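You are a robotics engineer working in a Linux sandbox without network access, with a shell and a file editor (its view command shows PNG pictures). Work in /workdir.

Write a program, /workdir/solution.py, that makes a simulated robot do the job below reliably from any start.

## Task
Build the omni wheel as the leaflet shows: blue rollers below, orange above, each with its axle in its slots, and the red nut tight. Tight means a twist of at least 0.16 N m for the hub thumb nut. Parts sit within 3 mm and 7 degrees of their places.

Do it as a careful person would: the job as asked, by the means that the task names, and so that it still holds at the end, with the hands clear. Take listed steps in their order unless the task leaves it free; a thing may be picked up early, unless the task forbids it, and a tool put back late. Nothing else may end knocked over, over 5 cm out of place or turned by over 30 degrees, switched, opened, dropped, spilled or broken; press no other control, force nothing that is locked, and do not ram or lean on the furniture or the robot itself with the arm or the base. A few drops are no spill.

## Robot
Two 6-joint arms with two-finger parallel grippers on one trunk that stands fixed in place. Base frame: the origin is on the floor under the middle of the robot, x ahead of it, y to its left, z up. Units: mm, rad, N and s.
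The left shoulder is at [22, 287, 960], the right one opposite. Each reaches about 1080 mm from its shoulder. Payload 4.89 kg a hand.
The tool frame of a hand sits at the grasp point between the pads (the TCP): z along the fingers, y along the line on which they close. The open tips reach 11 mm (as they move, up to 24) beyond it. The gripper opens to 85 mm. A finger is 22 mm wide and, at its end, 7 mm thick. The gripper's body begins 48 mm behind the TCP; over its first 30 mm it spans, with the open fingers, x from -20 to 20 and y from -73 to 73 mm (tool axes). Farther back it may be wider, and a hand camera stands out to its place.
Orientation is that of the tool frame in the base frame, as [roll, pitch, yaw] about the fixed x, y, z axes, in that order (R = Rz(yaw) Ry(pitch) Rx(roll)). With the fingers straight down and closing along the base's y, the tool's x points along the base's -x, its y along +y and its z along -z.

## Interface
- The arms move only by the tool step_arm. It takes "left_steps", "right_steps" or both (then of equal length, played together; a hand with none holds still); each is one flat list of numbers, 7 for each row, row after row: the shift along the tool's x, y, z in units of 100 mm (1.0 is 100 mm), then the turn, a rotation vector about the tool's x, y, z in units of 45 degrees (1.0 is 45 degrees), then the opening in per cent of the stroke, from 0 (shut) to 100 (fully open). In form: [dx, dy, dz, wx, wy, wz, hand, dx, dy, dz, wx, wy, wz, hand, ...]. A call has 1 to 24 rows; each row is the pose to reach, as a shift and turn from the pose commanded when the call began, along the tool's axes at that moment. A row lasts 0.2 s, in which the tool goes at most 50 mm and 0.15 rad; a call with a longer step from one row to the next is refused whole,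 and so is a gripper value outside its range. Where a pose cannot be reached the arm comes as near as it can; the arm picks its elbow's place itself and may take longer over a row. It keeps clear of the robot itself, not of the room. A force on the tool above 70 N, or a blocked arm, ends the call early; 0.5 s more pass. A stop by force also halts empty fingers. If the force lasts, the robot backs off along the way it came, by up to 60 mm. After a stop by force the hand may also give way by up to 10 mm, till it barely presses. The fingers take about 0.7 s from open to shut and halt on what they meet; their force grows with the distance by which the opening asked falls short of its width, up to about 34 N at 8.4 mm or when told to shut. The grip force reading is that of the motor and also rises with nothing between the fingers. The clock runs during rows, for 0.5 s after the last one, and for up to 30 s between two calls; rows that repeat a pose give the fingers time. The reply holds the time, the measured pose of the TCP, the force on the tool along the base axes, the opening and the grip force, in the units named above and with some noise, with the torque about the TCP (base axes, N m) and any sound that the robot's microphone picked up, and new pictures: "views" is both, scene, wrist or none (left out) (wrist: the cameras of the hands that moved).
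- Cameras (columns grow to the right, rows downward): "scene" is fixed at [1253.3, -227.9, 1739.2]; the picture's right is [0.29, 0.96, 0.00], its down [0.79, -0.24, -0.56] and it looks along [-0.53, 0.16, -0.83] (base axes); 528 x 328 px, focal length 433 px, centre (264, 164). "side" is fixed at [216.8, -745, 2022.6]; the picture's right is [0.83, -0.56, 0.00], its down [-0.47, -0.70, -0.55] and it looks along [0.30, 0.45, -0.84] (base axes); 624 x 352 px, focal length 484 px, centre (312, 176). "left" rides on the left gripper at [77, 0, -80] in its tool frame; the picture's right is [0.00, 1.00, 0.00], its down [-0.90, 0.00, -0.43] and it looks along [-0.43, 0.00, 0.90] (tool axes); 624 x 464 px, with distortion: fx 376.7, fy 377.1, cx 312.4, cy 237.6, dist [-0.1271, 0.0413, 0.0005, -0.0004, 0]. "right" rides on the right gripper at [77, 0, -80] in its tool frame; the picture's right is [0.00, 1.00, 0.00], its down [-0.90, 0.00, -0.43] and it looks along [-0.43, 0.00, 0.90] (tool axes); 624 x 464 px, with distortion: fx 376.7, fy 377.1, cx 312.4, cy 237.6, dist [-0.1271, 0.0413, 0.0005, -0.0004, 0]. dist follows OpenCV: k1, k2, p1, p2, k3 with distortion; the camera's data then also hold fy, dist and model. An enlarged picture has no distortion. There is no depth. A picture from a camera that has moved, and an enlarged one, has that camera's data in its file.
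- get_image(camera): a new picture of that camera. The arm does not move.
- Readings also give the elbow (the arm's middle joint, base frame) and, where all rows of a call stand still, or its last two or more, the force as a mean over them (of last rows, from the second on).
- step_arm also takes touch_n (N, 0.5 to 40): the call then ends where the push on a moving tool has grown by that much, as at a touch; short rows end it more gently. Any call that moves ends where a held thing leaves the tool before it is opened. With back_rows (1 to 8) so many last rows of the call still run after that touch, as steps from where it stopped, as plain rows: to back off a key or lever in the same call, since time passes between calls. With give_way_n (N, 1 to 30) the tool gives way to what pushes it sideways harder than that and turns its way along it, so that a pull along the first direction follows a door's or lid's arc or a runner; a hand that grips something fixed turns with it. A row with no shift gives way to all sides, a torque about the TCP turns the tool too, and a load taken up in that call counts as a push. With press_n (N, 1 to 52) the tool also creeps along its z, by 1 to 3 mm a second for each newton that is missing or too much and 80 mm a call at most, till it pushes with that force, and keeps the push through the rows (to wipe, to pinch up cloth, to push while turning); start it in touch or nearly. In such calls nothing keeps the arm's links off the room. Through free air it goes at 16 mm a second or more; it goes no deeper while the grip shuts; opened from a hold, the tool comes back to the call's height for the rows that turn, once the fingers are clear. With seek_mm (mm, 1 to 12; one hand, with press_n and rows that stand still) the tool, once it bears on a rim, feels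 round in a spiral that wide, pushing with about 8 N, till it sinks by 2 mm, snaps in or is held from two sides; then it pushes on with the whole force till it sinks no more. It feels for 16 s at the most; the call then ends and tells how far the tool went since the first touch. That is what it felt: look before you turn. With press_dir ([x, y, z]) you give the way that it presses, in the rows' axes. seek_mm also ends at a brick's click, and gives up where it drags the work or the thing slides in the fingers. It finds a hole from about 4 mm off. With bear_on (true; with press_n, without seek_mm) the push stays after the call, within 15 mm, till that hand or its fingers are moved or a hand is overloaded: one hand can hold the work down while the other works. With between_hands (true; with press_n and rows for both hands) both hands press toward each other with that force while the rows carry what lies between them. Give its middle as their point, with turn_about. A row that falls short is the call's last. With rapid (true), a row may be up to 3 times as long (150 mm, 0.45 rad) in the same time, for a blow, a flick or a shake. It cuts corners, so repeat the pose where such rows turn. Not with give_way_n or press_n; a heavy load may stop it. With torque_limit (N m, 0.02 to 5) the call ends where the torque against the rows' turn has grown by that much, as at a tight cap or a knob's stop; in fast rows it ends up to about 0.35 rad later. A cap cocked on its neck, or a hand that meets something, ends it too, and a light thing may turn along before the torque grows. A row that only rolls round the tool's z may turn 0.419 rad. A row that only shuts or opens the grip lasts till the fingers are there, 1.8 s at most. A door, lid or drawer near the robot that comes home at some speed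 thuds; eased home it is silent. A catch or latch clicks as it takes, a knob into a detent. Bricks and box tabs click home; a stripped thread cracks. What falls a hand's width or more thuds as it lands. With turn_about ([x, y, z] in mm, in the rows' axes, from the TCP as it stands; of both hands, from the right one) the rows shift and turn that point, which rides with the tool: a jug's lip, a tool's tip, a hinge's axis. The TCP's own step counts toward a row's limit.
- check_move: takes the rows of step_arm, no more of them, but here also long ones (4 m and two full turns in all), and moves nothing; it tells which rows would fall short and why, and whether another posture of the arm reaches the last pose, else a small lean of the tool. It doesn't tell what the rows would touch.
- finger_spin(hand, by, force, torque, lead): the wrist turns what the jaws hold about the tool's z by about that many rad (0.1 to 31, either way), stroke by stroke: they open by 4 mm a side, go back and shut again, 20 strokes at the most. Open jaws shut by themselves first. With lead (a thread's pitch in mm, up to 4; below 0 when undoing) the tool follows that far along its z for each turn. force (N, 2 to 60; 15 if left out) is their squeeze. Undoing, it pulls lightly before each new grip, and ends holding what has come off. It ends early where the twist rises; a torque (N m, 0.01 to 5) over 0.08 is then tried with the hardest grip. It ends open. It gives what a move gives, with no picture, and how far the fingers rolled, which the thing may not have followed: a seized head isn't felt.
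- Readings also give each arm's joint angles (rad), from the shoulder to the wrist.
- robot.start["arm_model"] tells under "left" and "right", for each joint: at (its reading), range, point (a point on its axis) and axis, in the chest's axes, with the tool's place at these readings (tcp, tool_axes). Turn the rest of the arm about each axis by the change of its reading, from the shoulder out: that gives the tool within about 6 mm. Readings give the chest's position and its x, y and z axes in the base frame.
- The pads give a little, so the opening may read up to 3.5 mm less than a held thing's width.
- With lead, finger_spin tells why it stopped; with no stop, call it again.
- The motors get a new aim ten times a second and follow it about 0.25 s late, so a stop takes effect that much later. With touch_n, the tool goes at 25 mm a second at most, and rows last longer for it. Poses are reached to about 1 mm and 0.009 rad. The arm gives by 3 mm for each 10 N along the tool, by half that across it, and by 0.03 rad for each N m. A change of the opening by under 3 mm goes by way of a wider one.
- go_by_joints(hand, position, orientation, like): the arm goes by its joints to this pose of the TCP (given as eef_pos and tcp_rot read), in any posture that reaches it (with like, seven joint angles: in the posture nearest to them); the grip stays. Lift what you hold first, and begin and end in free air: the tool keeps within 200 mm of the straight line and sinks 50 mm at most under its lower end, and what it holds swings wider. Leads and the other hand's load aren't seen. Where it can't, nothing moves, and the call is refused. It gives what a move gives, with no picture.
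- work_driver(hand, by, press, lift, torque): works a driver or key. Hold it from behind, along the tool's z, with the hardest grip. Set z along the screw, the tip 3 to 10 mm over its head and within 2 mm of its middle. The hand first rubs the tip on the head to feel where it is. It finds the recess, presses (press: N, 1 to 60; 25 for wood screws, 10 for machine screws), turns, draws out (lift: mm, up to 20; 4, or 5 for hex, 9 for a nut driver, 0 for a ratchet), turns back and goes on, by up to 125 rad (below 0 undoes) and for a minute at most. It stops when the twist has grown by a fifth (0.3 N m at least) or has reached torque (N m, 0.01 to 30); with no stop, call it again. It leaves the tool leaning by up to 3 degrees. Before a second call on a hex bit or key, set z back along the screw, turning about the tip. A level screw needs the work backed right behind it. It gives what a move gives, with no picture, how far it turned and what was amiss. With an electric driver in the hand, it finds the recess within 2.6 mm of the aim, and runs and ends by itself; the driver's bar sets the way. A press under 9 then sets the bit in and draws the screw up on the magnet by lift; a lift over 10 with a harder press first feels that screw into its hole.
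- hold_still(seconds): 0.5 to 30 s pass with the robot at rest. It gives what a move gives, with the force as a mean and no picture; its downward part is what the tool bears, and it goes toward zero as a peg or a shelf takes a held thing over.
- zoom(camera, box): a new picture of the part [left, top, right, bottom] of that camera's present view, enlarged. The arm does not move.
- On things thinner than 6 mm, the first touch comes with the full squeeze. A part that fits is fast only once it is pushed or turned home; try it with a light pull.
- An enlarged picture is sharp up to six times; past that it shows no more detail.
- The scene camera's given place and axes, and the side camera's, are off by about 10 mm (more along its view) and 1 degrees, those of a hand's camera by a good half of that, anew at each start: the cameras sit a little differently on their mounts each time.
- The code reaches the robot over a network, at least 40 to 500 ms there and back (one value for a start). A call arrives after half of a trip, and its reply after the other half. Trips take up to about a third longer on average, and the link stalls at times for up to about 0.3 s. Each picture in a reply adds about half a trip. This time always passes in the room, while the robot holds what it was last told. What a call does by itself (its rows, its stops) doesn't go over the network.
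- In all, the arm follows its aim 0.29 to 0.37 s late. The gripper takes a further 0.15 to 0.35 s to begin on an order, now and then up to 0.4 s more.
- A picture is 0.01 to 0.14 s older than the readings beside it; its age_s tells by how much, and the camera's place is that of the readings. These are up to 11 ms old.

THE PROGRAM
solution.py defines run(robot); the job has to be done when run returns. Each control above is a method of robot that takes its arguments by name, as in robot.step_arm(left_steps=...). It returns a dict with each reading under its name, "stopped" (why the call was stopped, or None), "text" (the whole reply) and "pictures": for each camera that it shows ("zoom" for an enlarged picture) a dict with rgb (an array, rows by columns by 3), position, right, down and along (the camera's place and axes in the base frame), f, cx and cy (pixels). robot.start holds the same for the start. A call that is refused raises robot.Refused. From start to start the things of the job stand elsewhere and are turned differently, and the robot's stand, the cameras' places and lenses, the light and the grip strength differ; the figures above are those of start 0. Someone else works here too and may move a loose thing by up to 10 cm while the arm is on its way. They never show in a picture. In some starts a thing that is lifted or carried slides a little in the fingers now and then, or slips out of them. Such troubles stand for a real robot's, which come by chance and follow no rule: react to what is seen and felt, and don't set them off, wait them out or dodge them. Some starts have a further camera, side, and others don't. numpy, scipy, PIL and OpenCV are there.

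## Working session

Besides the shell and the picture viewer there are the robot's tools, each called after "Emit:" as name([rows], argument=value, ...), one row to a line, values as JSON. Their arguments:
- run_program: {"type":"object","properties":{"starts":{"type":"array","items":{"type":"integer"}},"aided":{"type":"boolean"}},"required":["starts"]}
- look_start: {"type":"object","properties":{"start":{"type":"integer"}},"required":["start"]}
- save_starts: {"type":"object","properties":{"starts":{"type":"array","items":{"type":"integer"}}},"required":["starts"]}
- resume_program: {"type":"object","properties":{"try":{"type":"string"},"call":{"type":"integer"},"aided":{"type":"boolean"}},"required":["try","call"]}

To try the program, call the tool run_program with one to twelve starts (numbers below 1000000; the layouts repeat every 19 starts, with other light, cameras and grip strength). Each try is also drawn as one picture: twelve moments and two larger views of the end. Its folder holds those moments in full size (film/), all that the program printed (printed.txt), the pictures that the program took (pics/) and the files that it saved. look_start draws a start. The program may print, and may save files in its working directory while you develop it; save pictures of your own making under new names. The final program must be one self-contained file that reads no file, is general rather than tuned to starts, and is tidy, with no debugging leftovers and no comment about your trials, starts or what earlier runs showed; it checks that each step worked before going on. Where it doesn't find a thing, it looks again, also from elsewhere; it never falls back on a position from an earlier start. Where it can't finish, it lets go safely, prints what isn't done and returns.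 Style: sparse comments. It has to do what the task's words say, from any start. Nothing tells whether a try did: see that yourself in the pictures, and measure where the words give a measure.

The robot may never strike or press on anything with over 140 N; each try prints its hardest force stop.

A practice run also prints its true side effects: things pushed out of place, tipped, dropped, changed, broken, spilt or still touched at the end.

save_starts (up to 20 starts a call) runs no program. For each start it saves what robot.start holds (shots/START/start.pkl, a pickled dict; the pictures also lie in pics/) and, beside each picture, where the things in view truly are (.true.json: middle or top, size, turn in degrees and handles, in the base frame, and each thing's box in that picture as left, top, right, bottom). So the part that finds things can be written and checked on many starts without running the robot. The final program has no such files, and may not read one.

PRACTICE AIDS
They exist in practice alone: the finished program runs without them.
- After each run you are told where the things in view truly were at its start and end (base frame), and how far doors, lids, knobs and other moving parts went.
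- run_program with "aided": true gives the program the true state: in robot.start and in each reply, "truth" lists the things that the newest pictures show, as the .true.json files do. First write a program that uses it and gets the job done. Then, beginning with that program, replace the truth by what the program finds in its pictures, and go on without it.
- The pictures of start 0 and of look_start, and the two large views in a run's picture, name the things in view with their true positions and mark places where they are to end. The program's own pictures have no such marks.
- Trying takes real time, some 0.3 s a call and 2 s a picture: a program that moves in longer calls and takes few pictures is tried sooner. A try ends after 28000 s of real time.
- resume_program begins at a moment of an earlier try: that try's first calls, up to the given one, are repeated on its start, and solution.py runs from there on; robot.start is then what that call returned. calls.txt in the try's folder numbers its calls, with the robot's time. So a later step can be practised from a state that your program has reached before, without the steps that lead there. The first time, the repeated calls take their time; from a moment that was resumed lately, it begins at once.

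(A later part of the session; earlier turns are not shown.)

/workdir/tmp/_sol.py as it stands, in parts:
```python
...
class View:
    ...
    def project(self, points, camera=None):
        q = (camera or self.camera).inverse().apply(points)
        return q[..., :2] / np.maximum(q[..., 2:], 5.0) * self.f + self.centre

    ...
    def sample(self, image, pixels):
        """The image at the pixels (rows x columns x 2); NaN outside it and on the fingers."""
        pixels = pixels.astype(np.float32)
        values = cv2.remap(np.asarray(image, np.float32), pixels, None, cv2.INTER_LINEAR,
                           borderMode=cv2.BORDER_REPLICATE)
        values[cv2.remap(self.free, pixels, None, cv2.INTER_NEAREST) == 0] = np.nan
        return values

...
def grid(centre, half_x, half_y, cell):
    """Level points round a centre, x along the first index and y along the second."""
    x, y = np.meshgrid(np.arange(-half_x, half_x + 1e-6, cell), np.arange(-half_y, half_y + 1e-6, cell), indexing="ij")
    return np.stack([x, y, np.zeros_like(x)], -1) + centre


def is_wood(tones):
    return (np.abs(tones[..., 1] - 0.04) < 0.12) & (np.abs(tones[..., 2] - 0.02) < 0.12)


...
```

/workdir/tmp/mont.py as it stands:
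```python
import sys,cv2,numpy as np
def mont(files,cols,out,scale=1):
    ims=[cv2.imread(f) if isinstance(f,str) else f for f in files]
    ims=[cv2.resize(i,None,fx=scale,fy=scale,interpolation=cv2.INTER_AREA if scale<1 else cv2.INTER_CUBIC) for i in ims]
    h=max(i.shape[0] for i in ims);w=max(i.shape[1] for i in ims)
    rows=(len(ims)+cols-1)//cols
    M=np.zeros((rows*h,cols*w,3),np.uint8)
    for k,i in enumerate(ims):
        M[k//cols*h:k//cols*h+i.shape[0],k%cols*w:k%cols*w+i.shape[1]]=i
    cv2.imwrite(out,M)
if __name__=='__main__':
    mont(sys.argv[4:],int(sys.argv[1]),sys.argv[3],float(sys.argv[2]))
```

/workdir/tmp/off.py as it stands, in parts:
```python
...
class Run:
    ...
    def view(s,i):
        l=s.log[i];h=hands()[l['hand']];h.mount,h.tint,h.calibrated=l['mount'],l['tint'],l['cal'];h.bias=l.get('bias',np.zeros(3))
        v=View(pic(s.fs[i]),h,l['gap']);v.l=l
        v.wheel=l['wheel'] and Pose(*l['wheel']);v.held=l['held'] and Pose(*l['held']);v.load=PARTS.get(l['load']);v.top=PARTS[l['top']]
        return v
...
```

View /workdir/tmp/m1.png

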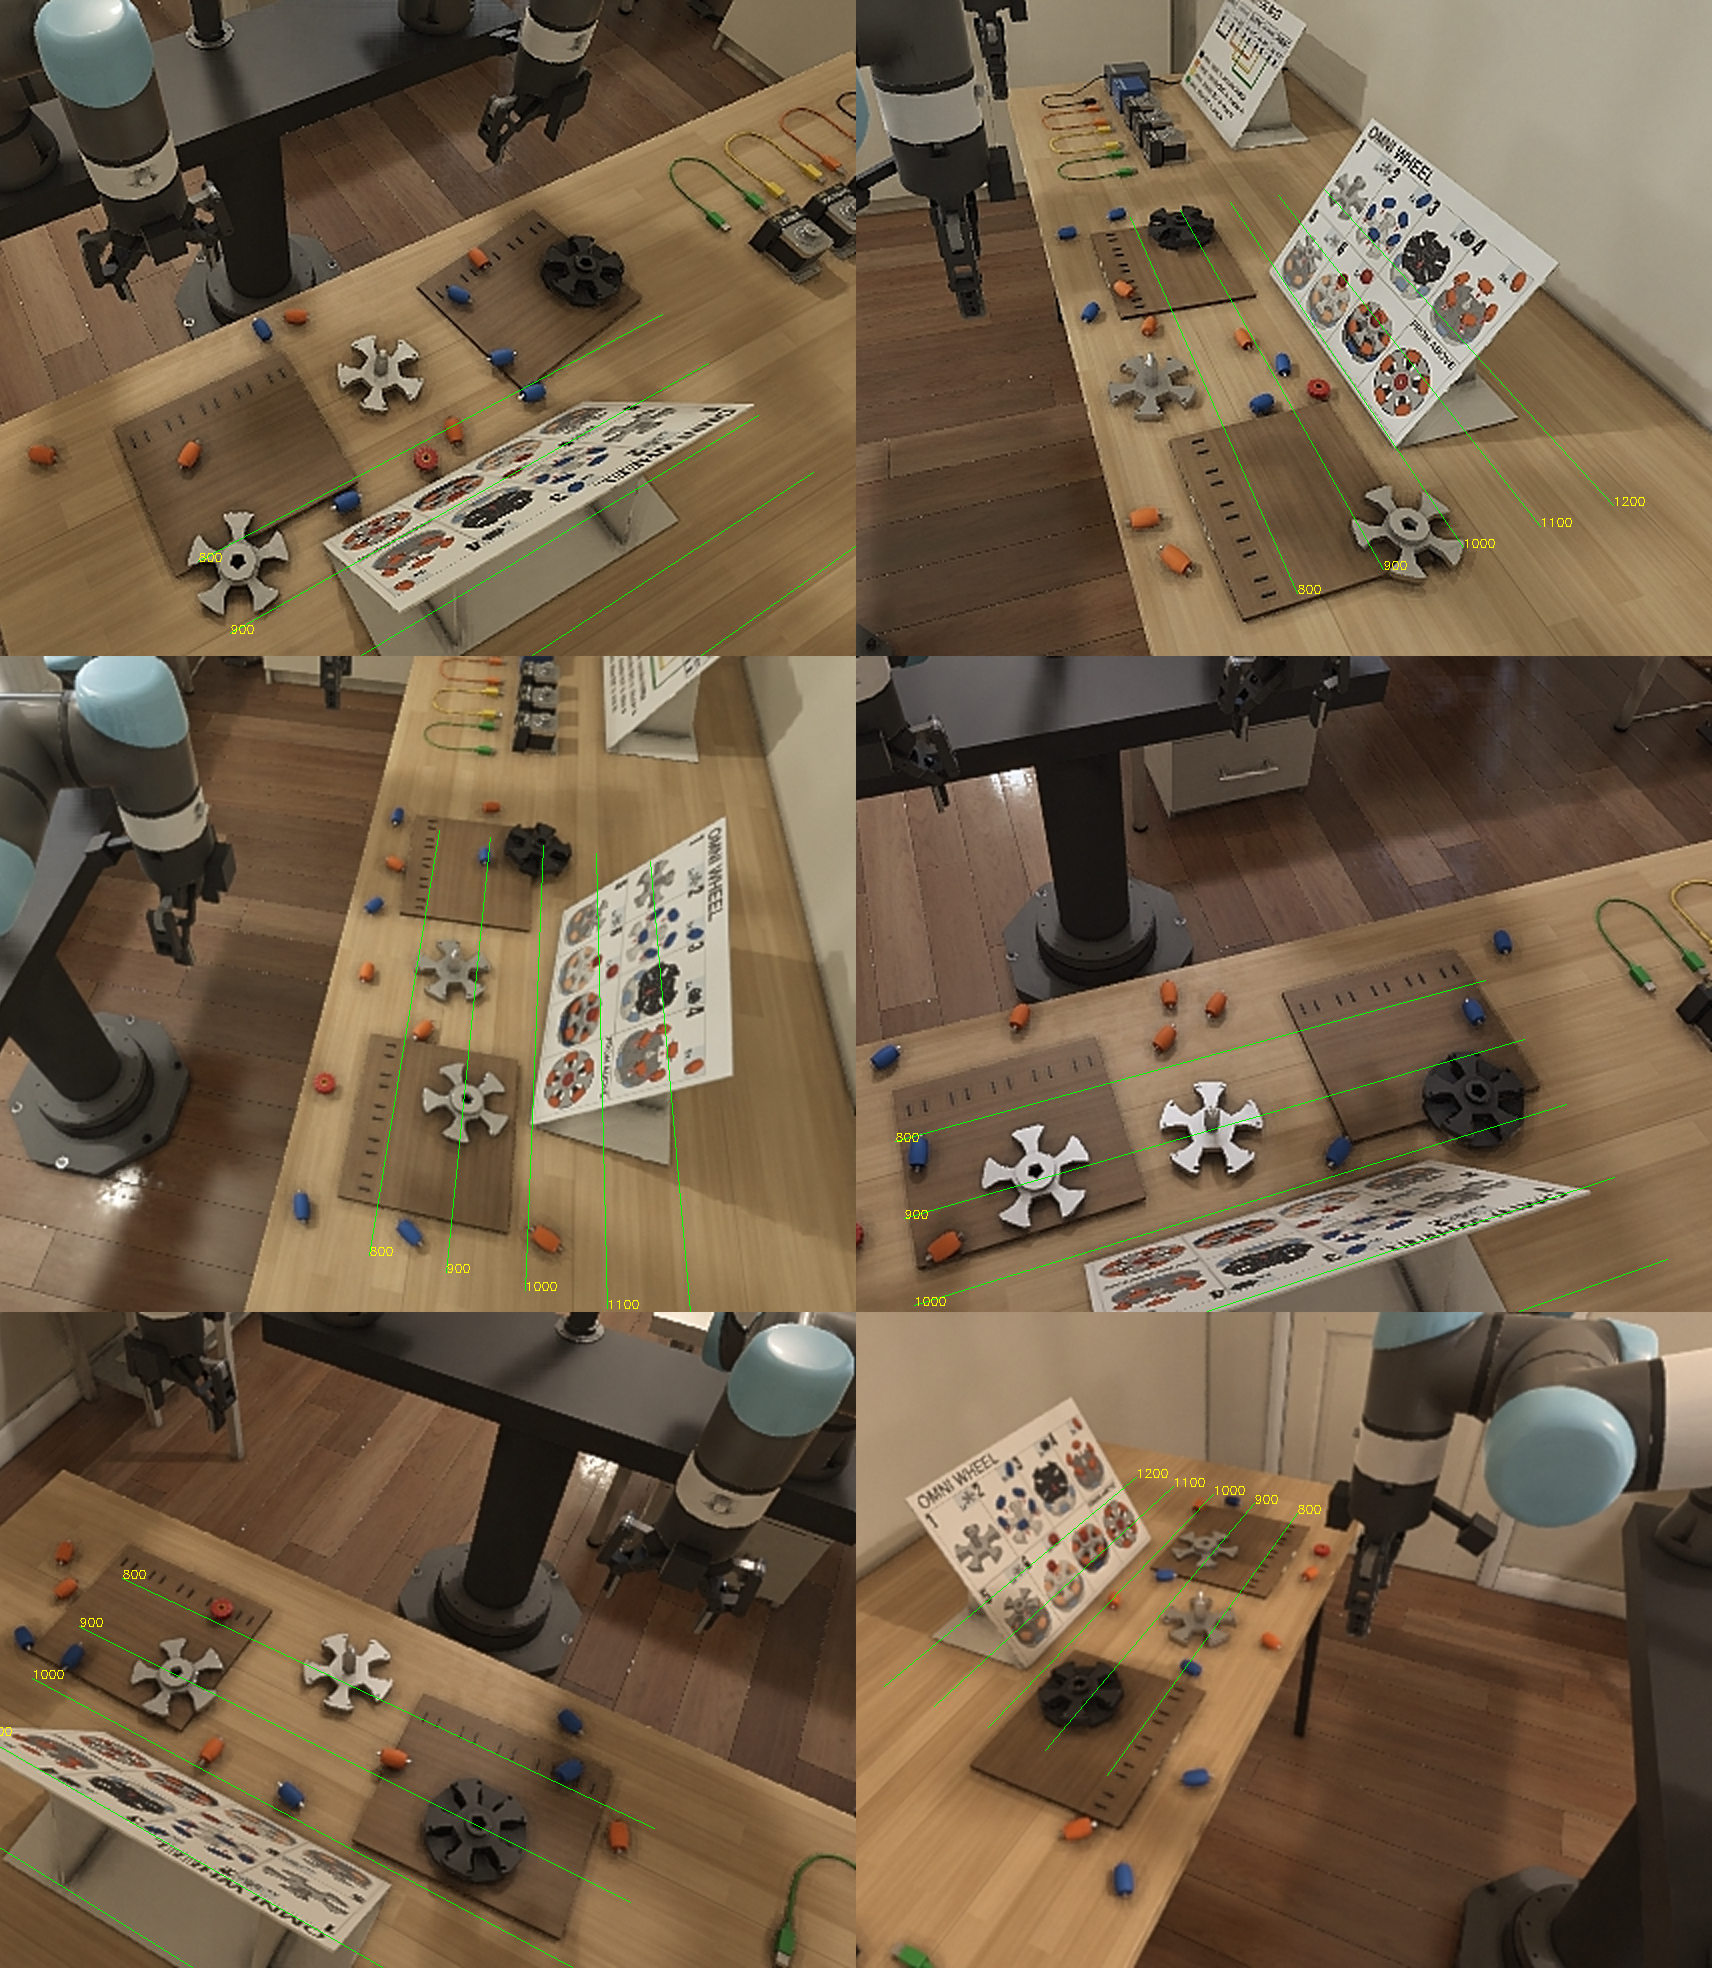

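```bash
cd /workdir && cat > tmp/t11.py <<'E'
import sys;sys.path.insert(0,'/workdir/tmp')
from off import *
ims=[]
cells=grid(np.array([750.,0,740]),400,760,4.)
for run in ('010_start8','010_start17','010_start1'):
    R=Run(run);vs=[]
    for i in range(4):
        l=R.log[i];last=[m for m in R.log if m['hand']==l['hand']][-1]
        l.update(mount=last['mount'],tint=last['tint'],cal=True);vs.append(R.view(i))
    rgb=np.nanmedian([v.sample(v.rgb,v.project(cells)) for v in vs],axis=0)
    tones=np.array([v.sample(cv2.GaussianBlur(v.tones(),(0,0),1),v.project(cells)) for v in vs])
    wood=is_wood(tones).any(0)
    k=lambda n:cv2.getStructuringElement(cv2.MORPH_ELLIPSE,(n,n))
    big=cv2.morphologyEx(cv2.morphologyEx(np.uint8(~wood),cv2.MORPH_CLOSE,k(3)),cv2.MORPH_OPEN,k(37))
    a=np.uint8(np.nan_to_num(rgb))[::-1,::-1,::-1]
    b=np.dstack([wood*255,big*255,big*0]).astype(np.uint8)[::-1,::-1]
    ims+=[cv2.resize(x,None,fx=1.7,fy=1.7) for x in (a,b)]
mont(ims,2,'tmp/m1.png')
E
python3 tmp/t11.py 2>/dev/null
```

```text
(no output)
```

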